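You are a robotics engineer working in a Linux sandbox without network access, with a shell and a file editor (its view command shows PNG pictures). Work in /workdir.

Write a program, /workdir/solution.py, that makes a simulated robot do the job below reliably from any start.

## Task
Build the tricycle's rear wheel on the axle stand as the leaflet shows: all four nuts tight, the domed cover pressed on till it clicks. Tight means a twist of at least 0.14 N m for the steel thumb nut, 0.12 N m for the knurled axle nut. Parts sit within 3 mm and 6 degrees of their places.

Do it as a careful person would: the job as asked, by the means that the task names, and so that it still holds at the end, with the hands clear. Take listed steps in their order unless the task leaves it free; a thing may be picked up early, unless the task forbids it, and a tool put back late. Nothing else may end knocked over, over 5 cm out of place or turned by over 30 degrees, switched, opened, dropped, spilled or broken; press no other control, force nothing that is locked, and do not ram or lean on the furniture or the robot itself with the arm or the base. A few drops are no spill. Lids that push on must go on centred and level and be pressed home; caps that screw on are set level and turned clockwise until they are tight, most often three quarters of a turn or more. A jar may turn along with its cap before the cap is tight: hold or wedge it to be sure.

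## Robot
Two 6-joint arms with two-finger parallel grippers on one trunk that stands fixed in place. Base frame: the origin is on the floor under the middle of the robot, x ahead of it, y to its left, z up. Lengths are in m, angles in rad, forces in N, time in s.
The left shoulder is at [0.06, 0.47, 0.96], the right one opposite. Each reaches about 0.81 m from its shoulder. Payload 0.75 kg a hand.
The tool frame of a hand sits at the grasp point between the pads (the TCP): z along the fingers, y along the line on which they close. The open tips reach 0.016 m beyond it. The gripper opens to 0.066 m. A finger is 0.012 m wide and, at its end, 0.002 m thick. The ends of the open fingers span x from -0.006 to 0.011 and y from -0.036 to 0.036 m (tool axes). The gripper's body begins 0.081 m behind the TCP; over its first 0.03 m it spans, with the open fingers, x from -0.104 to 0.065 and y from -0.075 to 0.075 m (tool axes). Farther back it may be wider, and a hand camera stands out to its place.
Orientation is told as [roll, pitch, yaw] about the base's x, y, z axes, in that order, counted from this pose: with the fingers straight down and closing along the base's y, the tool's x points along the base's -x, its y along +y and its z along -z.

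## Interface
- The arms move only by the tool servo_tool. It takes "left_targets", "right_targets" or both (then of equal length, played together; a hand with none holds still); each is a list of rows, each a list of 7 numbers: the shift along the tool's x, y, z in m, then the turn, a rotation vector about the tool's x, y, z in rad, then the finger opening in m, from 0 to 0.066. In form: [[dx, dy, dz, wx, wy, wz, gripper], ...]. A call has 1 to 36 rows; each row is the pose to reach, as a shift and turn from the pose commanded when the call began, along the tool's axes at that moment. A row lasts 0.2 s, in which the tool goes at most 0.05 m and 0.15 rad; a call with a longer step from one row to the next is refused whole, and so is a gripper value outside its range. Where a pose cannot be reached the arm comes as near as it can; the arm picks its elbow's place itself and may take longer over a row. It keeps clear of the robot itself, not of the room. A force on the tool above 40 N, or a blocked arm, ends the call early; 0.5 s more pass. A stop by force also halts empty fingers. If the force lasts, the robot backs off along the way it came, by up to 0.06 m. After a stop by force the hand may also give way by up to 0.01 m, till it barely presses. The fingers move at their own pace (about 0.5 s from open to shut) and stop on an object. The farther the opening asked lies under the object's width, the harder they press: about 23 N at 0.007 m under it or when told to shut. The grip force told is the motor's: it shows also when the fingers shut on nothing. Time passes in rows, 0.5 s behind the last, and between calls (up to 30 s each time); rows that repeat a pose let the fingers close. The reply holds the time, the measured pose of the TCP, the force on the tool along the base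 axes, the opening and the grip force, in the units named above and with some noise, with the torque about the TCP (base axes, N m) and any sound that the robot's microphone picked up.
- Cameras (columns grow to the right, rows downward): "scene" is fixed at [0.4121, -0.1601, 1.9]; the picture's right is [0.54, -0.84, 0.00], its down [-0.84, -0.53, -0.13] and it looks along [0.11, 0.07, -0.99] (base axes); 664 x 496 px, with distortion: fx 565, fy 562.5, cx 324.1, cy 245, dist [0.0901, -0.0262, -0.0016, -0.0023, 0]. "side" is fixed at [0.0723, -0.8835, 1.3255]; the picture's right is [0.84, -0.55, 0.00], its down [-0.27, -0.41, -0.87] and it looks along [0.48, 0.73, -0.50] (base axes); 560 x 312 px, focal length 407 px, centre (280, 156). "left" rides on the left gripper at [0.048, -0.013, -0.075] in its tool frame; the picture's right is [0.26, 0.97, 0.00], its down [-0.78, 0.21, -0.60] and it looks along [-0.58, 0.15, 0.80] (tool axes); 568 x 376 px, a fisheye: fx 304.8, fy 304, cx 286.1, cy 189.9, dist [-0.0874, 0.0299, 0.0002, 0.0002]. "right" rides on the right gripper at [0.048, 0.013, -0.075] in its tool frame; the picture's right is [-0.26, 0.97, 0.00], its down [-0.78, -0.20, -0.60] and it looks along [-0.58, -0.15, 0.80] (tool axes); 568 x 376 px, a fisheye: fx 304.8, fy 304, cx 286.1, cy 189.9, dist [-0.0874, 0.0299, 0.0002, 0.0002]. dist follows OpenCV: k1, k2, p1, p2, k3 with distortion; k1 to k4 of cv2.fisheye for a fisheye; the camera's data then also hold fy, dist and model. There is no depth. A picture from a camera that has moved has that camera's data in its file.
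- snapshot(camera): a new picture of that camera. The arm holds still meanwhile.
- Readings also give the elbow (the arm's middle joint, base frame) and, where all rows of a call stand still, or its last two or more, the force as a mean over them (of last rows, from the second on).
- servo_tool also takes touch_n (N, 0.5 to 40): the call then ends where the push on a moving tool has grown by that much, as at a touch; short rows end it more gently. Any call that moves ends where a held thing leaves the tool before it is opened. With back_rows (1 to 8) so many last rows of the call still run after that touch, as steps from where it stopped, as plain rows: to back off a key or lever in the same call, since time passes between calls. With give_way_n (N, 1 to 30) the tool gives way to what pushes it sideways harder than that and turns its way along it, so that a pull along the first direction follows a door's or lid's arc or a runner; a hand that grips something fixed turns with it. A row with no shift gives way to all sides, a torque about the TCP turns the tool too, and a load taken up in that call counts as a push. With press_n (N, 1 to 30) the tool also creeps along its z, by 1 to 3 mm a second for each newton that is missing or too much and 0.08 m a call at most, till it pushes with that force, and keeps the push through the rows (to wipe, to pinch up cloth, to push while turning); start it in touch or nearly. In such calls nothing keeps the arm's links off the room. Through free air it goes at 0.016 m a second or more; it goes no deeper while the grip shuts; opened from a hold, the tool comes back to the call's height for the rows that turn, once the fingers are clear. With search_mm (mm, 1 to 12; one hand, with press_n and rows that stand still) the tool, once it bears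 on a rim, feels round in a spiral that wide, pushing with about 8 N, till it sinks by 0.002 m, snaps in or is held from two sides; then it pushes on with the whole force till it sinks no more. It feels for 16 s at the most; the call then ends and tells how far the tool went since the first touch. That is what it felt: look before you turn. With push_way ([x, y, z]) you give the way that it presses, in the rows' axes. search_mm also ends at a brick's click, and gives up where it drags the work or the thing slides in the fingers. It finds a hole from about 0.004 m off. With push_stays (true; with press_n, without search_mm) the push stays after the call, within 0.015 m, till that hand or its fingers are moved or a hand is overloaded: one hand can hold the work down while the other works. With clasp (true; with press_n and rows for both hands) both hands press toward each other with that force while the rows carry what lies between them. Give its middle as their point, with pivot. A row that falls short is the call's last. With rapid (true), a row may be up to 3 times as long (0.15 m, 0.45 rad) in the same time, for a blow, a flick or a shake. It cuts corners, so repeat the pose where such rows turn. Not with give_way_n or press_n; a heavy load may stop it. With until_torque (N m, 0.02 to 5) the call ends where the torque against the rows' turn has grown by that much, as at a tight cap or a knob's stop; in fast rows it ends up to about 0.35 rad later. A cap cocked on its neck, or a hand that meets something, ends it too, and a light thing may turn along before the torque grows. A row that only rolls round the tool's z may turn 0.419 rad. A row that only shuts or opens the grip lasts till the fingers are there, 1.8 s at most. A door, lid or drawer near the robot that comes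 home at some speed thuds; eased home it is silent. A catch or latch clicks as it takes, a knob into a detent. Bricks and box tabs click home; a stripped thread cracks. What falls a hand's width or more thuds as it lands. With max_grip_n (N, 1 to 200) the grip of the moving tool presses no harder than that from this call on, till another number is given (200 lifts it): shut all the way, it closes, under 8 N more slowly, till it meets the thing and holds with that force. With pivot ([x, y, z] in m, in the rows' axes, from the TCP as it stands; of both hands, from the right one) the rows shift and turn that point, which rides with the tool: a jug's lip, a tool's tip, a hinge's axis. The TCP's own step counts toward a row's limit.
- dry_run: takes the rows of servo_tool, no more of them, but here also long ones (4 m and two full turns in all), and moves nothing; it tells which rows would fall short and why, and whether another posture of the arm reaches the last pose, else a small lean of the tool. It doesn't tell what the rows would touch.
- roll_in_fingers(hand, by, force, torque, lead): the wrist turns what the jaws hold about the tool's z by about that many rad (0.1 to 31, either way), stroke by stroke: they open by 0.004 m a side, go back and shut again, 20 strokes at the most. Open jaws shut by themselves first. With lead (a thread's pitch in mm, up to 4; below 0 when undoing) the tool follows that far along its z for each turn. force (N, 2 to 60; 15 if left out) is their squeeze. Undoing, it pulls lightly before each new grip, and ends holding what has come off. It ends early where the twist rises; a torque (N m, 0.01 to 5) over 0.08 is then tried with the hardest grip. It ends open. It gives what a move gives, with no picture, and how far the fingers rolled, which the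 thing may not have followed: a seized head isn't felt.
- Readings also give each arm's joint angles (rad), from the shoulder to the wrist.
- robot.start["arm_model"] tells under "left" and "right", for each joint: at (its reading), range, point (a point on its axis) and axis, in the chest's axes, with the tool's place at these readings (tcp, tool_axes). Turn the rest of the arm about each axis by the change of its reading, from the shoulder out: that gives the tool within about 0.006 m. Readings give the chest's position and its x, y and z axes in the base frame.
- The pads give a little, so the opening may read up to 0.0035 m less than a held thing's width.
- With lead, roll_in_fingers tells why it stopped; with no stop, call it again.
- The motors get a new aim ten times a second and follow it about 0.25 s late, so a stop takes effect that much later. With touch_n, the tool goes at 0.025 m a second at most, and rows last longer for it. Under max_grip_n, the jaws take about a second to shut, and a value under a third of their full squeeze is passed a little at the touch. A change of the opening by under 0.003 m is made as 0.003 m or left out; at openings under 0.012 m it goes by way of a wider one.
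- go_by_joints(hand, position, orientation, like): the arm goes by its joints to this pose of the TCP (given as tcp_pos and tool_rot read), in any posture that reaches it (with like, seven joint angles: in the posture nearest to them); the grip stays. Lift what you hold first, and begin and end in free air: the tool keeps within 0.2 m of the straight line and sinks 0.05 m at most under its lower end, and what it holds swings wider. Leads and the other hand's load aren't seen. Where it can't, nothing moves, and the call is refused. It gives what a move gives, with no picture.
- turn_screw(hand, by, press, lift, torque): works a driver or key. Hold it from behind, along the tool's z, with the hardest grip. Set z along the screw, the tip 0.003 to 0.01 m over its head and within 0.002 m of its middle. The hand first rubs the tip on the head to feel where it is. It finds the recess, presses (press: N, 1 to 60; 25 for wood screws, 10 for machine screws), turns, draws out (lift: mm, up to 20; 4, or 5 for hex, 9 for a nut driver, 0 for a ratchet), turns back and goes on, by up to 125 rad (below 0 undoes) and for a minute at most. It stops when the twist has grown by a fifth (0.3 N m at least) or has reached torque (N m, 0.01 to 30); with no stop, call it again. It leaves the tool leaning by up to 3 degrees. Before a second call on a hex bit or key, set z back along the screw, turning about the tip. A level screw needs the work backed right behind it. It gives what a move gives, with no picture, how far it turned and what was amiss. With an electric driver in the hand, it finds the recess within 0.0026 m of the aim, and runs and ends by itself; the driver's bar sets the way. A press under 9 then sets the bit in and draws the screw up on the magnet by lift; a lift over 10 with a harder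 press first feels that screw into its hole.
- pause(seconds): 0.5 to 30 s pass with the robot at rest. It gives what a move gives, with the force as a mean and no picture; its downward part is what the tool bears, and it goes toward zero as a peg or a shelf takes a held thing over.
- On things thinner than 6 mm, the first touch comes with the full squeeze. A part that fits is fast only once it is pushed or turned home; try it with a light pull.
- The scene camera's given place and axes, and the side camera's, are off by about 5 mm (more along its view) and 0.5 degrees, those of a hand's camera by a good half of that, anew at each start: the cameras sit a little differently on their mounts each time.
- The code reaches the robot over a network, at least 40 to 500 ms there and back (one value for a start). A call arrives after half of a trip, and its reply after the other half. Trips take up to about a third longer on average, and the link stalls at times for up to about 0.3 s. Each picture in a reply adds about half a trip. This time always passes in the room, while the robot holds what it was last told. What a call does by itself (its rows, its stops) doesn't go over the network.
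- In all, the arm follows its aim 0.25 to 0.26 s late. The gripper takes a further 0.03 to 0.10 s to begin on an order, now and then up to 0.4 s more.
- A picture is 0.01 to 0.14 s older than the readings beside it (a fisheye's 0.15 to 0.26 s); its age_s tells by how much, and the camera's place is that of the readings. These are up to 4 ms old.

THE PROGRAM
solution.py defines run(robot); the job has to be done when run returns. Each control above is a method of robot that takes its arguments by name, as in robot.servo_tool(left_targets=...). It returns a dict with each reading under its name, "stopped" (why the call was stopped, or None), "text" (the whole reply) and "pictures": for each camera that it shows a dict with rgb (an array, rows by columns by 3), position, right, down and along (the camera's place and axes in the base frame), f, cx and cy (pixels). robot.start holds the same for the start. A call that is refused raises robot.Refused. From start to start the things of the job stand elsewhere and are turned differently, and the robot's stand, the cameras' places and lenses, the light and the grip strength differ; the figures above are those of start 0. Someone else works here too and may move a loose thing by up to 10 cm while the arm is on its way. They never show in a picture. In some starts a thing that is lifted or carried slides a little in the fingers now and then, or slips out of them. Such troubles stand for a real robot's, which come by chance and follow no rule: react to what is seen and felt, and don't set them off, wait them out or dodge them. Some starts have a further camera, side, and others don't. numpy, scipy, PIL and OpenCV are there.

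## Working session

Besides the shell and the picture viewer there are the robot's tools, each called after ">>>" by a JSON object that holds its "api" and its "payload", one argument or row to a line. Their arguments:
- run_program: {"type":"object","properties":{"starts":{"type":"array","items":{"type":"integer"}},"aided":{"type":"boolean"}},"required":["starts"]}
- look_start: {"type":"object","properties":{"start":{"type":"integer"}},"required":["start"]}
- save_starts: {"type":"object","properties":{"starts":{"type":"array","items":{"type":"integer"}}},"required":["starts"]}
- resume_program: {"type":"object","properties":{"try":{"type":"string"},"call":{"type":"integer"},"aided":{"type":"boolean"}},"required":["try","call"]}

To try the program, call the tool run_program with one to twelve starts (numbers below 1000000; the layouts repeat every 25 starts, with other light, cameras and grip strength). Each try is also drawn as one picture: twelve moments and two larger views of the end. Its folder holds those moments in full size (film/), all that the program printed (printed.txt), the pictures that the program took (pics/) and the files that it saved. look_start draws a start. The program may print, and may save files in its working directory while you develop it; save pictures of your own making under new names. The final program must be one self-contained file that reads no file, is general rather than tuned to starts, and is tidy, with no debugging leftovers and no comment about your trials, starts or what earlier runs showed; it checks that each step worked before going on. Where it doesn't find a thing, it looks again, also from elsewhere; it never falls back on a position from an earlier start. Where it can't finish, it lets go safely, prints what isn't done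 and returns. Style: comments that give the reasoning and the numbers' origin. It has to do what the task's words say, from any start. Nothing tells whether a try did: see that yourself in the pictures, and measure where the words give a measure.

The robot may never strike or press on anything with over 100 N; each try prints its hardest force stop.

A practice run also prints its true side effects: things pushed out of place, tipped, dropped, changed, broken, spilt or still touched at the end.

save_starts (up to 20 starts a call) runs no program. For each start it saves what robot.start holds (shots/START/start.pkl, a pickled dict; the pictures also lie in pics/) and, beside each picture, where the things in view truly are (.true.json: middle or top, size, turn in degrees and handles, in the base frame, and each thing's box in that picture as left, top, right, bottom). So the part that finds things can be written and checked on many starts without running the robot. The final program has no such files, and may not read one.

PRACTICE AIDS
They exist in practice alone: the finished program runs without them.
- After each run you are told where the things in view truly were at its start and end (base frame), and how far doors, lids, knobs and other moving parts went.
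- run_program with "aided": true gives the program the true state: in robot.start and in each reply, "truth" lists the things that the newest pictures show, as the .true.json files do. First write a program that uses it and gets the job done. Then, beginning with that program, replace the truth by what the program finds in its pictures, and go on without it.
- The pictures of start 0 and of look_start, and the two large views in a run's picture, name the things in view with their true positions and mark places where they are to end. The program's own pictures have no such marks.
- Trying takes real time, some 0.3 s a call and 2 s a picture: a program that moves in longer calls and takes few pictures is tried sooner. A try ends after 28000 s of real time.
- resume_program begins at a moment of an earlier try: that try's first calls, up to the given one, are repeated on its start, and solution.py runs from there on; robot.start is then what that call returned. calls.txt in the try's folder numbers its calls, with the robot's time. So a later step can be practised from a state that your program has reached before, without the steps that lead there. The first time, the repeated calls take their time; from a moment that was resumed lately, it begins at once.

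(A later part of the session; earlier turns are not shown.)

```bash
cd /workdir; ls; wc -l src/*.py; cat build.sh; ls runs | tail -15
```

```text
build.sh
dev
exp
last.sh
old
pics
runs
shots
solution.py
src
start0
tmp
    74 src/a_math.py
   317 src/b_fit.py
    92 src/c_shapes.py
   323 src/d_arm.py
   165 src/e_find.py
   330 src/f_bench.py
   308 src/g_handle.py
   417 src/h_job.py
  2026 total
#!/bin/bash
# build.sh [experiment file]: with an experiment, the dev harness is appended
cd /workdir
if [ -n "$1" ]; then cat src/*.py dev/harness.py "$1" > solution.py; else cat src/*.py > solution.py; fi
python3 -c "import ast;ast.parse(open('solution.py').read())" && wc -l solution.py
037_start68
037_start72
038_start54
039_start53
039_start57
039_start58
039_start63
039_start64
039_start65
039_start69
039_start71
039_start73
039_start79
039_start86
039_start93
```

```bash
cd /workdir; mkdir -p old/src_0530 && cp src/*.py old/src_0530/; cat src/h_job.py
```

```text
# ------------------------------------------------------------ building the wheel

ORDER = ("collar", "studded disc", "tyre", "drilled disc", "thumb nut", "thumb nut", "thumb nut",
         "bush", "washer", "axle nut", "cover")     # as on the leaflet
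# Height of each part's underside over the board, in mm, from the stack of the parts' sizes: where
# it meets what it goes on, where it sits by its own weight, and where it ends.
MEETS, SITS, HOME = (dict(zip(dict.fromkeys(ORDER), heights)) for heights in np.array([
    (92.8, 24.3, 24.3), (92.8, 36.3, 36.3), (48.5, 39.4, 39.4), (67.7, 50.3, 50.3), (64, 58.3, 53.3),
    (92.8, 58.3, 58.3), (92.8, 76.3, 76.3), (92.8, 89.3, 81.8), (95, 83.4, 82.3)]).T * MM)
NUTS = {"thumb nut": (0.8 * MM, 0.14), "axle nut": (1.25 * MM, 0.12)}     # pitch (M5, M8), twist asked
SEATED = 2.2 * MM       # the task allows 3 mm; a picture gives a height to about 0.7 mm
# Studs are told by their angle from the side of the wheel that is nearest to the right shoulder.
IN_REACH = 66 * DEG     # a nut can be set on a stud this far round
QUICK = 0.42            # rad a row, in the strokes that run a free nut down
WORK_ANGLE = 8 * DEG    # here the hand can swing round a thumb nut without meeting the axle


class Job(Handler):
    """Builds the wheel. A seat is a part's pose in the wheel's frame, so it follows stand and wheel."""

    def __init__(self, robot):
        super().__init__(robot)
        self.thumb_nuts = []    # the seats of those that are tight

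    def start(self):
        for arm in self.arms:
            known = arm.calibrate_mount(self.robot.start["pictures"][arm.side])
            self.rest(arm)
            if not known and not arm.calibrate_mount(self.picture(arm.side)):
                print(f"The {arm.side} fingers don't show clearly; going by the camera's given place.")
        cameras = ["scene"] * 2 + ["side"] * ("side" in self.robot.start["pictures"])
        if not any(self.find_board(self.picture(camera)) for camera in cameras):
            raise Trouble("the board with the axle stand is nowhere to be seen")
        self.survey()
        self.make_room()

    def make_room(self):
        """Small parts that lie close behind the stand are moved while a hand can still get at them."""
        for kind in [body.kind for body in self.loose if body.kind in SMALL and self.screened(body.middle)]:
            try:
                part = self.locate(kind)
                _, arm, held = max(self.first_grasps(part, False), key=lambda way: way[0], default=(0, None, None))
                if arm:
                    self.pick(arm, part, held)
            except Trouble as trouble:
                print(f"Left for later: {trouble}.")
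                self.recover()
            self.empty_hands()

    def picture(self, camera):
        return self.robot.snapshot(camera=camera)["pictures"][camera]

    # Seats.

    def on_wheel(self, seat, height):
        """Where a part is that is lined up with its seat, with its underside at that height."""
        return Body(seat.kind, np.r_[seat.p[:2], height], seat.R).borne_by(self.wheel.p, self.wheel.R)

    def angle_of(self, seat):
        return wrap(azimuth_of(self.wheel.R @ seat.p) - azimuth_of(self.right.shoulder - self.axle))

    def free_studs(self):
        seats = [Body("thumb nut", np.r_[stud * MM, 0]) for stud in STUDS]
        return [seat for seat in seats if all(norm((seat.p - nut.p)[:2]) > 0.01 for nut in self.thumb_nuts)]

    def seats(self, kind):
        """All the ways in which a part may sit."""
        places = [np.zeros(3)]
        if kind == "thumb nut":
            places = [seat.p for seat in self.free_studs() if abs(self.angle_of(seat)) < IN_REACH + 10 * DEG]
        return [Body(kind, place + UP * SITS[kind], turn(UP * spin))
                for place in places for spin in (SPINS[::12] if kind == "drilled disc" else SPINS)]

    # Putting a part on.

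    def hand_at(self, seat, height):
        part = self.on_wheel(seat, height)
        return hand_for(self.right.held, part.p, part.R)

    def height(self):
        """Of the held part's underside over the board."""
        return self.held(self.right)[0].p[2] - self.axle[2]

    def line_up(self, seat):
        """Bring the held part to just over its seat, correcting by eye on the way down."""
        arm, meets = self.right, MEETS[seat.kind]
        if self.height() < meets + 3 * MM and norm((self.held(arm)[0].p - self.on_wheel(seat, 0).p)[:2]) < 0.01:
            arm.rise(meets + 6 * MM - self.height(), rest=2)
        else:
            self.cross_to(arm, *self.hand_at(seat, CROSSING))
        for gap in np.array([7, 3, 3, 3]) * MM:
            self.check_hold(arm)
            p, R = self.hand_at(seat, meets + gap)
            tolerance = np.array([0.6, 0.6, 1.8]) * MM
            if gap < 5 * MM and norm((arm.pose()[0] - p) / tolerance) < 1.6:
                break
            arm.settle(p, R, tolerance, 5, 0.008)

    def wiggle(self, seat, radius):
        """Stir the held part round its seat under a light push (4 N), so that it finds its way on."""
        arm, height, path = self.right, self.height() - 6 * MM, []
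        for share in np.arange(1, 17) / 16:
            shift = radius * np.sin(np.pi * share) * heading(4 * np.pi * share)
            spin = radius / STUD_CIRCLE * np.sin(2 * np.pi * share) * (seat.kind == "drilled disc")
            part = self.on_wheel(seat, height)
            path.append(arm.solve(*hand_for(arm.held, part.p + shift, turn(UP * spin) @ part.R)))
        arm.follow(path, rest=2, free=False)

    def slide_on(self, seat):
        """Lower the held part in steps so short that the soft arm presses 7 N at most if it catches."""
        arm, sits, radii = self.right, SITS[seat.kind], [2.5 * MM, 1.5 * MM]
        while self.height() > sits + 1.5 * MM:
            goal = max(self.height() - 10 * MM, sits - 3 * MM)
            arm.move(*self.hand_at(seat, goal), 0.004, rest=2, free=False)
            if self.height() > max(goal + 4 * MM, sits + 1.5 * MM):
                if not radii:
                    break
                self.wiggle(seat, radii.pop())

    def put_on(self, seat):
        """Put the held part on its seat and let go of it."""
        arm, kind = self.right, seat.kind
        # What is well onto the axle slides down by itself; anything else has to go most of the way.
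        low_enough = max(MEETS[kind] - 9 * MM, (MEETS[kind] + SITS[kind]) / 2 if kind in NUTS else SITS[kind] + 3 * MM)
        for _ in range(3):
            self.line_up(seat)
            arm.sounds = ""
            self.slide_on(seat)
            self.check_hold(arm)
            if self.height() < low_enough:
                break
        else:
            arm.rise(MEETS[kind] + 0.01 - self.height())
            self.set_down(arm)
            raise Mishap(f"the {kind} would not go on")
        if kind in NUTS:    # a short twist starts the thread
            place = self.on_wheel(seat, self.height() - 1 * MM).p
            self.glide(arm.held, place, bearing(arm.pose()[1]) - 15 * DEG, free=False)
        if kind == "cover":
            self.press((8, 12, 16))
        self.let_go(arm, kind)

    # Nuts and cover.

    def turned_to(self, seat, angle, height):
        """Reckon with the wheel turned so that a stud is at that angle; gives the seat's place then."""
        if seat.kind == "thumb nut":
            self.wheel.R = turn(UP * (angle - self.angle_of(seat))) @ self.wheel.R
        return self.on_wheel(seat, height).p

    def hand_on(self, held, place, azimuth):
        """The hand's pose on an upright part at that place, facing that way."""
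        return hand_for(held, place, turn(UP * (azimuth - bearing(held.R.T))))

    def sweep(self, held, place, most):
        """The widest clockwise swing that the hand has round a nut: its merit, first and last azimuth."""
        azimuths = azimuth_of(place - self.right.shoulder) + np.linspace(most, -most, 19)
        eases = np.array([self.ease(self.right, *self.hand_on(held, place, azimuth), GRIPS[held.kind][0] + SPARE,
                                    rise=0.01) for azimuth in azimuths])
        best = (0,) + (bearing(self.right.pose()[1]),) * 2
        for free, run in itertools.groupby(range(19), key=lambda i: eases[i] > 0.03):
            run = list(run)
            first, last = azimuths[run[0]], azimuths[run[-1]]
            best = max(best, (free * (first - last + 0.5 * eases[run].mean()), first, last), key=lambda way: way[0])
        return best

    def glide(self, held, place, azimuth, **options):
        """Swing the hand about a nut's axis, while the nut goes round the axle to `place`."""
        arm, middle = self.right, pinched(held)
        (p0, R0), (p1, R1) = arm.pose(), self.hand_on(held, place, azimuth)
        swung = wrap(bearing(R1) - bearing(R0))
        lean = rotvec(turn(-UP * swung) @ R1 @ R0.T)
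        start, end = p0 + R0 @ middle - self.axle, p1 + R1 @ middle - self.axle
        round_axle = wrap(azimuth_of(end) - azimuth_of(start)) * (held.kind == "thumb nut")
        end, path, step = turn(-UP * round_axle) @ end, [], QUICK if options.get("rapid") else 0.125
        for s in eased(int(max(abs(swung), abs(round_axle), norm(lean)) / step) + 1):
            R = turn(UP * swung * s) @ turn(lean * s) @ R0
            path.append(arm.solve(self.axle + turn(UP * round_axle * s) @ (start + (end - start) * s) - R @ middle, R))
        return arm.follow(path, **options)

    def stroke(self, held, place, azimuth, lead, **options):
        """A glide that is aimed off by `lead`, which takes up half of each miss.

        Quick strokes tend to end a millimetre or two to one side, which would walk the stand away.
        """
        done = self.glide(held, place + lead, azimuth, **options)
        if done and options["rapid"]:
            p, R = self.right.pose()
            lead[:2] = np.clip(lead + 0.5 * (self.hand_on(held, place, bearing(R))[0] - p), -3 * MM, 3 * MM)[:2]
        return done

    def come_round(self, held, seat, height, azimuth):
        """Bring the open fingers down round a nut that is on its seat."""
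        arm = self.right
        arm.opening = GRIPS[seat.kind][0] + SPARE
        self.cross_to(arm, *self.hand_on(held, self.on_wheel(seat, height + 25 * MM).p, azimuth))
        self.look(arm, *([] if seat in self.thumb_nuts else [self.on_wheel(seat, height)]))
        for over, step in ((16 * MM, 0.012), (0, 0.006)):
            arm.settle(*self.hand_on(held, self.on_wheel(seat, height + over).p, azimuth), 1.5 * MM, 3, step)

    def turn_wheel(self, seat, height, by):
        """Turn the wheel by a thumb nut, hand and wheel as one."""
        arm, start = self.right, self.on_wheel(seat, height).p
        end, outward = self.axle + turn(UP * by) @ (start - self.axle), azimuth_of(start - arm.shoulder)

        def ease(held, azimuth):
            return min(self.ease(arm, *self.hand_on(held, start, azimuth), GRIPS[seat.kind][0] + SPARE),
                       arm.slack(*self.hand_on(held, end, azimuth + by)) / 0.3)

        held, azimuth = max(itertools.product([grasp(seat.kind, 0, slant) for slant in SLANTS],
                                              outward - by / 2 + np.arange(-30, 31, 10) * DEG),
                            key=lambda way: ease(*way))
        self.come_round(held, seat, height, azimuth)
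        self.close_on(arm, seat.kind)
        self.glide(held, end, azimuth + by - 3 * DEG, free=False)     # any twist left over tightens
        self.let_go_of_nut(held, seat)
        self.look(arm)

    def bring_free_stud(self):
        for _ in range(4):
            free = min(map(self.angle_of, self.free_studs()), key=abs)
            if abs(free) < IN_REACH:
                return
            seat = min(self.thumb_nuts, key=lambda seat: abs(self.angle_of(seat)))
            angle = self.angle_of(seat)
            goal = np.clip(angle - free + np.sign(free) * 50 * DEG, -72 * DEG, 72 * DEG)
            self.turn_wheel(seat, HOME["thumb nut"], goal - angle)
        raise Trouble("the wheel does not turn to a free stud")

    def let_go_of_nut(self, held, seat):
        """The hand tells where the nut has got to, and with it the wheel."""
        p, R = self.right.pose()
        self.turned_to(seat, self.angle_of(held.borne_by(p, R).within(self.wheel.p, self.wheel.R)), 0)
        self.let_go(self.right, seat.kind)

    def screw(self, seat, height):
        """Run a nut down stroke by stroke and tighten it."""
        arm, kind = self.right, seat.kind
        (pitch, twist), home, width = NUTS[kind], HOME[kind], GRIPS[kind][0]
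        if kind == "thumb nut" and abs(self.angle_of(seat) - WORK_ANGLE) > 15 * DEG:
            self.turn_wheel(seat, height, WORK_ANGLE - self.angle_of(seat))
        place = self.on_wheel(seat, home).p
        _, first, last, held = max(((*self.sweep(held, place, 45 * DEG), held)
                                    for held in (grasp(kind, 0, slant) for slant in SLANTS)), key=lambda way: way[0])
        if first - last < 20 * DEG:
            raise Trouble(f"there is no room to turn the {kind}")
        self.come_round(held, seat, height, first)
        # A free nut takes under 0.07 N m and is run down quickly. Once it bears, two slow strokes go well
        # beyond the twist asked, or until the fingers slip; more follow until one shows that twist.
        advance, firm, leads = pitch * (first - last) / (2 * np.pi), 0, np.zeros((2, 3))
        for count in range(int(1.4 * (height - home + 1 * MM) / advance) + 18):
            height = max(height - advance, home)
            place = self.turned_to(seat, WORK_ANGLE, height)
            limit = (0.07, 0.2, 0.2, twist, twist, twist, twist)[firm % 7]
            bears = not self.stroke(held, place - UP * 0.7 * MM, last, leads[0], free=False, opening=0,
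                                    rapid=not firm, until_torque=limit)
            self.check_grip(arm, kind)
            if bears and firm == 14:
                print(f"The {kind} is as tight as the fingers get it, but they slip before that twist shows.")
            if bears and (limit == twist or firm == 14):
                return self.let_go_of_nut(held, seat)
            firm += firm % 7 > 0 or bears
            if firm:
                leads[:] = 0
                arm.push(0)
            # A nut that bears drags the wheel round; fingers that open less bring it back.
            self.stroke(held, place, first, leads[1], opening=width + (SPARE / 2 if firm else SPARE), rapid=True)
            if count % 5 == 4 and not firm:
                nut = self.gauge(self.look(arm, self.on_wheel(seat, height)), seat)
                height = np.clip((height + nut.p[2] - self.axle[2]) / 2, home, SITS[kind]) if nut else height
            arm.settle(*self.hand_on(held, self.turned_to(seat, WORK_ANGLE, height), first), 2.5 * MM, 4, 0.006)
        arm.rise(HOVER)
        raise Mishap(f"the {kind} does not get tight")

    def press(self, forces):
        """Push straight down, harder and harder, until the cover clicks."""
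        for force in forces:
            if not self.clicked():
                self.right.push(-UP * force)

    def clicked(self):
        return "snap" in self.right.sounds or "click" in self.right.sounds

    def press_dome(self, seat):
        """Where the fingers slid on the cover's wall, their shut tips press on its top."""
        arm, top = self.right, self.on_wheel(seat, SITS["cover"] + HEIGHT["cover"]).p
        outward = azimuth_of(top - arm.shoulder)
        ways = [leaning(outward, slant) for slant in SLANTS]
        R = max(ways, key=lambda R: min(arm.slack(top + UP * 0.03 - R @ PINCH, R), 0.15) - 0.1 * R[2, 2])
        tip = TIP_CORNERS[(TIP_CORNERS @ R[2]).argmin()]
        arm.opening = 0
        self.cross_to(arm, top + UP * 25 * MM - R @ tip, R)
        arm.settle(top + UP * 3 * MM - R @ tip, R, 1.5 * MM, 3, 0.008)
        arm.move(top - UP * 3 * MM - R @ tip, R, 0.003, free=False)
        self.press((10, 15, 20, 25, 30))
        self.let_go(arm, "cover")

    # Checking.

    def gauge(self, view, seat):
        """The part as the view shows it, anywhere on its way down to its seat; None if it isn't there."""
        others, best = self.things(), (0, None)
        for height in np.arange(HOME[seat.kind], MEETS[seat.kind] + 2 * MM, 0.7 * MM):
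            part = self.on_wheel(seat, height)
            _, uv, normal, _ = visible_edges(view, part, others)
            if len(uv) > 15:
                best = max(best, (edge_agreement(view, view.edges(), uv, normal) * np.sqrt(len(uv)), part),
                           key=lambda trial: trial[0])
        part = best[1]
        if part is None:
            return None
        if part.kind == "studded disc":     # it may have spun on its way down
            spun_to_edges(view, part, others, np.arange(-60, 60, 1.5) * DEG)
        fit([view], [expect(part, (0.7 * MM, 0.7 * MM, 1.5 * MM), 0.03)], (3, 2, 1.5), others)
        part.views = [view]
        return part if part.match > 0.4 else None

    def inspect(self, seat):
        """See that a part which was let go is on its seat, if need be from a second place."""
        expected = self.on_wheel(seat, SITS[seat.kind])
        part = self.gauge(self.look(self.right, expected), seat)
        if part is None:
            view = self.look_at(self.right, expected.middle, 0.12 + RADIUS[seat.kind])
            part = view and self.gauge(view, seat)
        if part and part.kind == "studded disc":
            self.wheel.R = turn(UP * azimuth_of(part.R[:, 0]))
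        return part

    def enter(self, seat):
        """Count a part as built. From now on it is a landmark; the tyre, with its play, only hides."""
        kind, place = seat.kind, np.r_[seat.p[:2], HOME[seat.kind]]
        names = ("tubes",) if kind == "tyre" else ("tubes", "rings", "walls")
        self.stand.shape = self.stand.shape.joined(seat.shape, place, True, names)
        self.wheel.shape = self.wheel.shape.joined(seat.shape, place, False, names)
        self.built.append(kind)
        self.setbacks, self.failed = 0, []
        self.thumb_nuts += [seat] * (kind == "thumb nut")
        alike = sorted((body for body in self.loose if body.kind == kind), key=lambda body: -body.merit)
        self.loose = [body for body in self.loose if body not in alike[ORDER.count(kind) - self.built.count(kind):]]

    def recover(self):
        """After a mishap: note what has fallen from the fingers, and get them clear."""
        self.setbacks += 1
        for arm in self.arms:
            with contextlib.suppress(Mishap):
                arm.push(0)
            if arm.held and arm.width < GRIPS[arm.held.kind][0] - 6 * MM:
                place, kind, arm.held = self.held(arm)[0].middle, arm.held.kind, None
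                self.loose.append(Body(kind, np.r_[place[:2], self.floor(place)]))
            with contextlib.suppress(Mishap):
                if not arm.held:
                    arm.grip(arm.width + SPARE)
                if arm.pose()[0][2] < self.board.p[2] + CROSSING + 0.02:
                    arm.rise(HOVER)

    def mount(self, kind):
        """One part, from finding it to seeing it home; after a mishap, from wherever it then is."""
        seat, fast, tight = None, False, False
        for _ in range(12):
            try:
                holding = self.right.held or self.left.held
                if holding or seat is None:
                    if kind == "thumb nut" and not holding:
                        self.bring_free_stud()
                    seat = self.take(kind, self.seats(kind))
                    self.put_on(seat)
                clicked = kind == "cover" and self.clicked()
                part = self.inspect(seat)
                height = part.p[2] - self.axle[2] if part else HOME[kind]
                if not (part or fast or clicked):
                    seat = None
                elif not (fast or clicked) and (height > SITS[kind] + SEATED or part.tilt > 5 * DEG):
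                    arm, held = self.choose_grasp(part, self.seats(kind))
                    self.pick(arm, part, held)
                elif kind in NUTS and not (tight and height < HOME[kind] + SEATED):
                    fast = True     # on its thread: from now on it must not be pulled at
                    self.screw(seat, np.clip(height, HOME[kind], SITS[kind]))
                    tight = True
                elif kind == "cover" and not clicked:
                    self.press_dome(seat)
                else:
                    return self.enter(seat)
            except Mishap as mishap:
                print(f"Trying again: {mishap}.")
                self.recover()
        raise Trouble(f"the {kind} could not be fitted")

    def empty_hands(self):
        for arm, _ in itertools.product(self.arms, range(3)):
            try:
                if arm.held:
                    self.set_down(arm)
            except Mishap:
                self.recover()

    def finish(self):
        """Leave nothing in the hands, and take them out of the way."""
        self.empty_hands()
        for arm in self.arms:
            self.rest(arm)


def run(robot):
    job = Job(robot)
    try:
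        job.start()
        for kind in ORDER:
            job.mount(kind)
        print("The wheel is built: four nuts tight, the cover clicked home.")
    except (Trouble, robot.Refused) as trouble:
        print(f"Stopped: {trouble}. Not done: {', '.join(ORDER[len(job.built):])}.")
    try:
        job.finish()
    except (Trouble, robot.Refused) as trouble:
        print(f"The hands could not be cleared: {trouble}.")
```

```bash
cd /workdir; cat src/f_bench.py
```

```text
# ------------------------------------------------------------- what lies where

WORK_AREA = (0.23, 0.57)    # half sizes, about the board's middle, of where parts are sought


class Bench:
    """The robot's picture of the work place, and the looking that keeps it true."""

    def __init__(self, robot):
        self.robot = robot
        self.left, self.right = self.arms = [Arm(robot, side) for side in ("left", "right")]
        self.board = self.pegs = None
        self.stand = None       # with all that is built round the axle
        self.wheel = None       # what is built off the axle and can spin about it: studs, holes, thumb nuts
        self.loose, self.built = [], []     # the loose parts; the kinds of the built ones
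        self.strange = []       # places where something showed that could not be made out

    @property
    def axle(self):
        return self.stand.p

    def other(self, arm):
        return self.left if arm is self.right else self.right

    def on_board(self, p):
        """How far (m) inside the board's edge a place is, and the way out over the nearest edge."""
        local = (p - self.board.p) @ self.board.R
        inside = BOARD_HALF - np.abs(local[:2])
        i = inside.argmin()
        return inside[i], self.board.R[:, i] * np.sign(local[i])

    def floor(self, p):
        return self.board.p[2] - (BOARD_THICKNESS if self.on_board(p)[0] < 0 else 0)

    def headroom(self, X, margin):
        """Least height of these points over the table, or over the board taken `margin` wider."""
        local = (X - self.board.p) @ self.board.R
        return (local[:, 2] + BOARD_THICKNESS * (np.abs(local[:, :2]) > BOARD_HALF + margin).any(1)).min()

    def held(self, arm):
        return [arm.held.borne_by(*arm.pose())] if arm.held else []

    def standing(self):
        return [self.stand, self.pegs] + [self.wheel] * ("studded disc" in self.built) + self.loose

    def things(self, but=None):
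        return [body for body in self.standing() if body is not but] + self.held(self.left) + self.held(self.right)

    # Room for the hand.

    def clearance(self, arm, p, R, opening, but=None):
        """Least distance from the hand at this pose to the table, the things on it and the robot's base."""
        X = p + hand_points(opening) @ R.T
        ahead, _, up = ((X - self.board.p) @ self.board.R).T
        gap = min(self.headroom(X, 3 * MM) + 6 * MM,    # fingertips may come close; their height is planned apart
                  (0.197 + 0.5 * up - ahead).min(),     # the leaflet leans back from 4 cm behind the board
                  arm.base_gap(p, R) - 4 * MM)
        for body in self.standing():
            if body is not but and norm(body.p - p) < 0.3:
                gap = min(gap, body.shape.distance((X - body.p) @ body.R).min())
        return gap

    def rest(self, arm):
        """Up and back beside the trunk, clear of the other arm's work and the scene camera's view."""
        p = np.array([0.24, 0.33 * np.sign(arm.shoulder[1]), 0.98])
        if norm(arm.pose()[0] - p) > 0.04:
            self.cross_to(arm, p, leaning(0.5 * azimuth_of(p - arm.shoulder), 0), rest=0)

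    def cross_to(self, arm, p, R, rest=2):
        """Go to a pose over everything that stands in the way."""
        here, axes = arm.pose()
        for lift in np.arange(0, 0.2, 0.015):
            level = min(here[2], p[2]) + lift
            over = [np.r_[point[:2], max(point[2], level)] for point in (here, p)]
            start, end = arm.solve(over[0], axes), arm.solve(over[1], R)
            if all(self.clear_way(arm, *arm.pose(start + (end - start) * s)) for s in np.linspace(0, 1, 16)[1:-1]):
                break
        path = arm.line(over[0], axes) if over[0][2] > here[2] + 1 * MM else []
        path += arm.arc(start, end)
        path += arm.line(p, R, start=(over[1], R)) if over[1][2] > p[2] + 1 * MM else []
        arm.follow(path, rest)

    def clear_way(self, arm, p, R):
        """Whether a hand in passing, and what it holds, keeps a safe 15 mm from everything."""
        if self.stand is None:
            return p[2] > 0.9
        if arm.held:
            kind, axes = arm.held.kind, R @ arm.held.R
            angle = np.arange(24) * np.pi / 12
            ring = RADIUS[kind] * np.c_[np.cos(angle), np.sin(angle), 0 * angle]
            X = p + R @ arm.held.p + np.vstack([ring * s for s in (0, 0.25, 0.5, 0.75, 1)]) @ axes.T
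            if X[:, 2].min() < self.board.p[2] + 0.012 or any(
                    body.shape.distance((X - body.p) @ body.R).min() < 0.013
                    for body in self.standing()):
                return False
        return p[2] > self.board.p[2] + 0.035 and self.clearance(arm, p, R, arm.width) > 0.015

    # Looking.

    def look(self, arm, *hiders):
        """A picture from the hand, its pose fitted to the board, the stand and the wheel so far."""
        view = arm.snapshot()
        self.place(arm, view, hiders)
        return view

    def place(self, arm, view, hiders=()):
        """Fit the view to the landmarks; if they lie on its edges, the arm learns from that."""
        cov, hiders, trials = arm.error_cov, list(hiders) + self.held(self.left) + self.held(self.right), []
        # The stand is loose on the board, and a hand at work on it may shift it.
        near = norm((arm.pose(view.q)[0] - self.axle)[:2]) < 0.12
        for lost in (0, 0.3):       # the second time as if the arm's errors had changed by that share
            arm.error_cov = cov + np.diag(np.r_[lost * ERROR_SIZES[:12], np.zeros(6)]) ** 2
            view.assumed = arm.expect_view(view), arm.error_cov
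            starts = [copy.copy(view)]
            if np.trace(view.cov[3:, 3:]) > (0.25 * DEG) ** 2:  # enough to take one edge for its neighbour
                starts.append(copy.copy(view))
                align_by_wood(starts[-1], self.board, self.standing() + hiders)
            best = max((self.fitted(start, hiders, near) for start in starts), key=evidence)
            trials.append((evidence(best, lost / 10), best))
            if near and any(mark.seen > 20 and mark.match < 0.6 for mark in (best.stand, best.wheel)):
                for start in (view, best):
                    trial = copy.copy(view)
                    trial.p, trial.R = start.p, start.R
                    trials.append((evidence(self.fitted(trial, hiders, near, True), lost / 10 + 0.01), trial))
            best = max(trials, key=lambda trial: trial[0])[1]
            if best.match > 0.5:
                break
        # A soft picture shows about 0.4 of the outlines; a wrong pose lays under 0.3 on edges.
        if best.seen > 40 and best.match > 0.33:
            view.__dict__.update(best.__dict__, placed=True)
            prior, arm.error_cov = view.assumed
            arm.learn(view, prior)
            self.set_stand(view.stand.p, azimuth_of(view.stand.R[:, 0]), azimuth_of(view.wheel.R[:, 0]))
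        else:
            arm.error_cov = cov
            arm.expect_view(view)
            view.prior, view.match, view.seen = None, 0, 0

    def fitted(self, view, hiders, touched, search=False):
        """One try at placing a view, along with the stand and the wheel, which spins at a touch."""
        stand, wheel = view.stand, view.wheel = self.stand.copy(), self.wheel.copy()
        if search:
            shifted_to_edges(view, view.edges(), stand, 10 * MM, 1 * MM, hiders)
            wheel.p = stand.p
        play = 0.7 * MM if touched else 0.15 * MM
        marks = [self.board, self.pegs, expect(stand, (play, play, 0.05 * MM), 0.0005, play / 0.15)]
        if "studded disc" in self.built:
            if norm(view.p - self.axle) < 0.3:
                spun_to_edges(view, wheel, [stand] + hiders, np.arange(-1, 1.01, 0.025 if search else 0.125)
                              * (60 if search else 12) * DEG)
            marks.append(expect(wheel, (0.7 * MM, 0.7 * MM, 0.3 * MM), 0.004, 0.02))
        # Loose parts tie the pictures together where little else shows, but only loosely.
        near = [body for body in self.loose if norm(body.p - view.p) < 0.3 and body.resting]
        marks += [expect(body.copy(), (1 * MM, 1 * MM, 0.3 * MM), 0.003, 0.02) for body in near]
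        fit([view], marks, (4, 3, 2, 1.5), [body for body in self.loose if body not in near] + hiders)
        return view

    def set_stand(self, place, yaw, spin):
        self.stand.p = self.wheel.p = np.r_[place[:2], self.board.p[2]]
        self.stand.R, self.wheel.R = turn(UP * yaw), turn(UP * spin)

    def look_at(self, arm, point, distance, attempt=0):
        """Look at a point from `distance` or a little more, as steeply as the arm can; each attempt from a new side."""
        leans, turns = (-0.15, 0.05, 0.25, 0.45, 0.65), np.roll((0, 0.3, -0.3, 0.6, -0.6), -attempt)
        # Just short of the fingertips, the picture is free on both sides.
        sight = unit(np.array([-0.42, 0.0, 0.9]))
        outward = azimuth_of(point - arm.shoulder)
        for far, lean, off in itertools.product((distance, distance + 0.03, distance + 0.06), leans, turns):
            R = leaning(0.7 * outward + off, lean)
            p = point - R @ (arm.mount()[0] + far * sight)
            if arm.slack(p, R) > 0.04 and self.clearance(arm, p, R, WIDE_OPEN) > 0.025:
                self.rest(self.other(arm))
                arm.opening = WIDE_OPEN
                self.cross_to(arm, p, R)
                return self.look(arm)
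        return None

    def recognise(self, view, place, kinds, least=0.45):
        """The part of one of these kinds that best explains the edges near a place, or None.

        `least`: the share of its outline that has to lie on edges, in every direction.
        """
        others = [body for body in self.things() if body not in self.loose or norm((body.middle - place)[:2]) > 0.02]
        # A lying part is tried at headings so close that its ends move 4 px from one to the next.
        guesses, step = [], np.clip(4 * norm(place - view.p) / view.focal[0] / (10 * MM), 10 * DEG, 30 * DEG)
        for kind in kinds:
            for body, resting in self.guesses(kind, place, step):
                odds = 1 if body.tilt < 0.01 else 0.85 if body.tilt < 3 else 0.75    # most parts stand upright
                merit = shifted_to_edges(view, view.edges(), body, 12 * MM, 1.5 * MM, others)
                guesses.append((merit * odds, odds, resting, body))
        best, tried = None, []
        for merit, odds, resting, body in sorted(guesses, key=lambda guess: -guess[0]):
            if merit <= 0 or len(tried) == 8 or any(
                    kind == body.kind and axis @ body.axis > 0.95 and norm(middle - body.middle) < 3 * MM
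                    for kind, axis, middle in tried):
                continue
            tried.append((body.kind, body.axis, body.middle))
            self.refine(body, [view], resting, others, (4, 3, 2, 1.5))
            if body.kind.endswith("disc"):
                spun_to_edges(view, body, others, np.arange(-60, 60, 1.5) * DEG)
                self.refine(body, [view], resting, others, (2, 1.5))
            body.merit = (body.all_round - least + 0.1) * body.seen * odds
            outline = body.p + body.shape.outline(UP, 2 * MM)[0] @ body.R.T
            sunk = not resting and self.headroom(outline, -2 * MM) < -2.5 * MM
            if (body.seen > 15 and body.all_round > least and not sunk and colour_fits(view, body)
                    and (best is None or body.merit > best.merit)):
                best = body
        return best

    def guesses(self, kind, place, step):
        """The ways in which a part may lie at a place, each with whether it stands flat."""
        inside, outward = self.on_board(place)
        top, radius, half = self.board.p[2], RADIUS[kind], HEIGHT[kind] / 2
        floors = [z for z, there in ((top, inside > -0.012), (top - BOARD_THICKNESS, inside < 0.012 - radius)) if there]
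        poses = [(floor + half, UP, True) for floor in floors]
        if kind == "washer":
            poses.append((top + PEG_SHOULDER + half, UP, True))
        if kind in ("thumb nut", "bush"):
            poses += [(floor + half, -UP, True) for floor in floors]
        if kind in SMALL and radius < 0.015:
            full = np.pi if kind in EITHER_WAY_UP else 2 * np.pi
            # Of two like ends, the top is the one that fell outwards, off the board.
            ways = azimuth_of(outward) + np.arange(-full / 2, full / 2, step)
            poses += [(floor + radius, heading(way), False) for floor in floors for way in ways]
        if -radius - 0.012 < inside < 0.014:    # over half off the board, resting on its edge
            for tilt in (np.arcsin(min(BOARD_THICKNESS / (share * radius), 0.7)) for share in (1, 1.7)):
                poses.append((top - BOARD_THICKNESS + radius * np.sin(tilt) + half * np.cos(tilt),
                              UP * np.cos(tilt) + outward * np.sin(tilt), False))
        for z, axis, resting in poses:
            yield Body(kind, np.r_[place[:2], z] - axis * half, swing(UP, axis)), resting

    def refine(self, body, views, resting, others, reaches=(3, 2, 1.5), steady=False):
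        """Fit a loose part; one that stands flat keeps its height and stays level."""
        spin = 0.1 if body.kind.endswith("disc") else 0.01
        if resting or steady:
            expect(body, (0.01, 0.01, 0.4 * MM if resting else 1 * MM), 0.005, spin)
        else:
            expect(body, (0.01, 0.01, 2 * MM), 0.2)
        fit(views, [body], reaches, others)
        body.resting = resting

    def note(self, body):
        """Enter a part that was seen, unless a clearer sighting speaks against it."""
        rivals = [old for old in self.loose if norm(old.middle - body.middle) < 0.018]
        left = COUNT.get(body.kind, 1) - self.built.count(body.kind)
        alike = sorted((old for old in self.loose if old.kind == body.kind and old not in rivals),
                       key=lambda old: -old.merit)
        rivals += alike[max(left - 1, 0):]
        if left and all(body.merit > old.merit for old in rivals):
            self.loose = [old for old in self.loose if old not in rivals] + [body]
            self.strange += [old.middle for old in rivals]
        else:
            self.strange.append(body.middle)

    def doubtful(self):
        """The places where something showed that no known part accounts for."""
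        self.strange = [place for i, place in enumerate(self.strange)
                        if all(norm((place - other)[:2]) > 0.02 for other in self.strange[:i])
                        and all(norm((place - body.middle)[:2]) > RADIUS[body.kind] + 0.008 for body in self.loose)]
        return self.strange

    def missing(self):
        return 11 - len(self.loose + self.built) - sum(bool(arm.held) for arm in self.arms)

    def nearer_arm(self, place):
        return self.right if norm((place - self.right.shoulder)[:2]) < 0.72 else self.left

    def spot_small(self, view):
        """Note all small parts that a hand's picture shows."""
        plane = Body("board", self.board.p + UP * 0.01, self.board.R)
        for score, place in blobs(view, plane, WORK_AREA):
            around = place + np.array([(0, 0, 0), (1, 0, 0), (-1, 0, 0), (0, 1, 0), (0, -1, 0)]) * 6 * MM
            if not any(body.shape.blocks((around - body.p) @ body.R, (view.p - body.p) @ body.R).sum() > 3
                       for body in self.things() if body.kind not in SMALL):
                body = self.recognise(view, place, SMALL)
                if body:
                    self.note(body)
                elif score > 0.17:
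                    self.strange.append(place)

    def spot_big(self, view, kinds=BIG):
        plane = Body("board", self.board.p + UP * 0.012, self.board.R)
        for group in (("tyre",), ("studded disc", "drilled disc")):
            for _, place in colour_places(view, group[0], plane, WORK_AREA) if set(group) & set(kinds) else ():
                body = norm((place - self.axle)[:2]) > 0.1 and self.recognise(view, place, group)
                if body:
                    self.note(body)

    def survey(self):
        """Look over the whole board with both hands, and from other places while parts are missing."""
        self.strange = []
        for x, shift in ((-0.09, 0), (-0.03, 0.08), (-0.12, -0.08)):
            for arm, stations in ((self.right, (0.03, -0.15, -0.33)), (self.left, (0.16, 0.34))):
                views = [self.look_at(arm, self.board.p + self.board.R @ (x, shift + y, 0), 0.3) for y in stations]
                for view in filter(None, views):
                    self.place(arm, view)   # again, with what the later pictures have taught
                    if view.placed:
                        self.spot_big(view)
                        self.spot_small(view)
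            for place in sorted(self.doubtful(), key=lambda place: -self.on_board(place)[0])[:4]:
                view = self.missing() and self.look_at(self.nearer_arm(place), place, 0.15)
                if view and view.placed:
                    self.spot_small(view)
            if not self.missing():
                return

    def find_board(self, picture):
        """Fit the board and the stand to a fixed camera's picture; they then define the bench's frame."""
        view = View(picture, colour_cast(picture))
        reach = Body("board", (0.55, 0, 0.75))     # the area before the robot, at the height of a table
        _, place, yaw = max(((*best, yaw) for yaw in np.arange(-30, 31, 3) * DEG
                             for best in colour_places(view, "board", reach, (0.55, 0.9), yaw)[:1]),
                            key=lambda found: found[0], default=(0, None, 0))
        if place is None:
            return False
        fixture = Body("fixture", place, turn(UP * yaw))
        shifted_to_edges(view, view.edges(), fixture, 0.03, 0.003)
        fit([view], [expect(fixture, (0.02, 0.02, 0.005), 0.002, 0.05)], (8, 5, 3, 2, 1.5))
        # The board is level, which the camera's given pose misses by a little.
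        fixture.R = turn(UP * azimuth_of(fixture.R[:, 0]))
        fit([expect(view, 0.008, 0.7 * DEG)], [expect(fixture, (0.01, 0.01, 1e-5), 1e-4, 0.05)], (3, 2, 1.5))
        if fixture.all_round < 0.4:
            return False
        self.board, self.pegs, self.stand, self.wheel = (
            Body(kind, place).borne_by(fixture.p, fixture.R)
            for kind, place in (("board", np.zeros(3)), ("pegs", PEG), ("stand", AXLE), ("wheel", AXLE)))
        self.spot_big(view)
        return True
```

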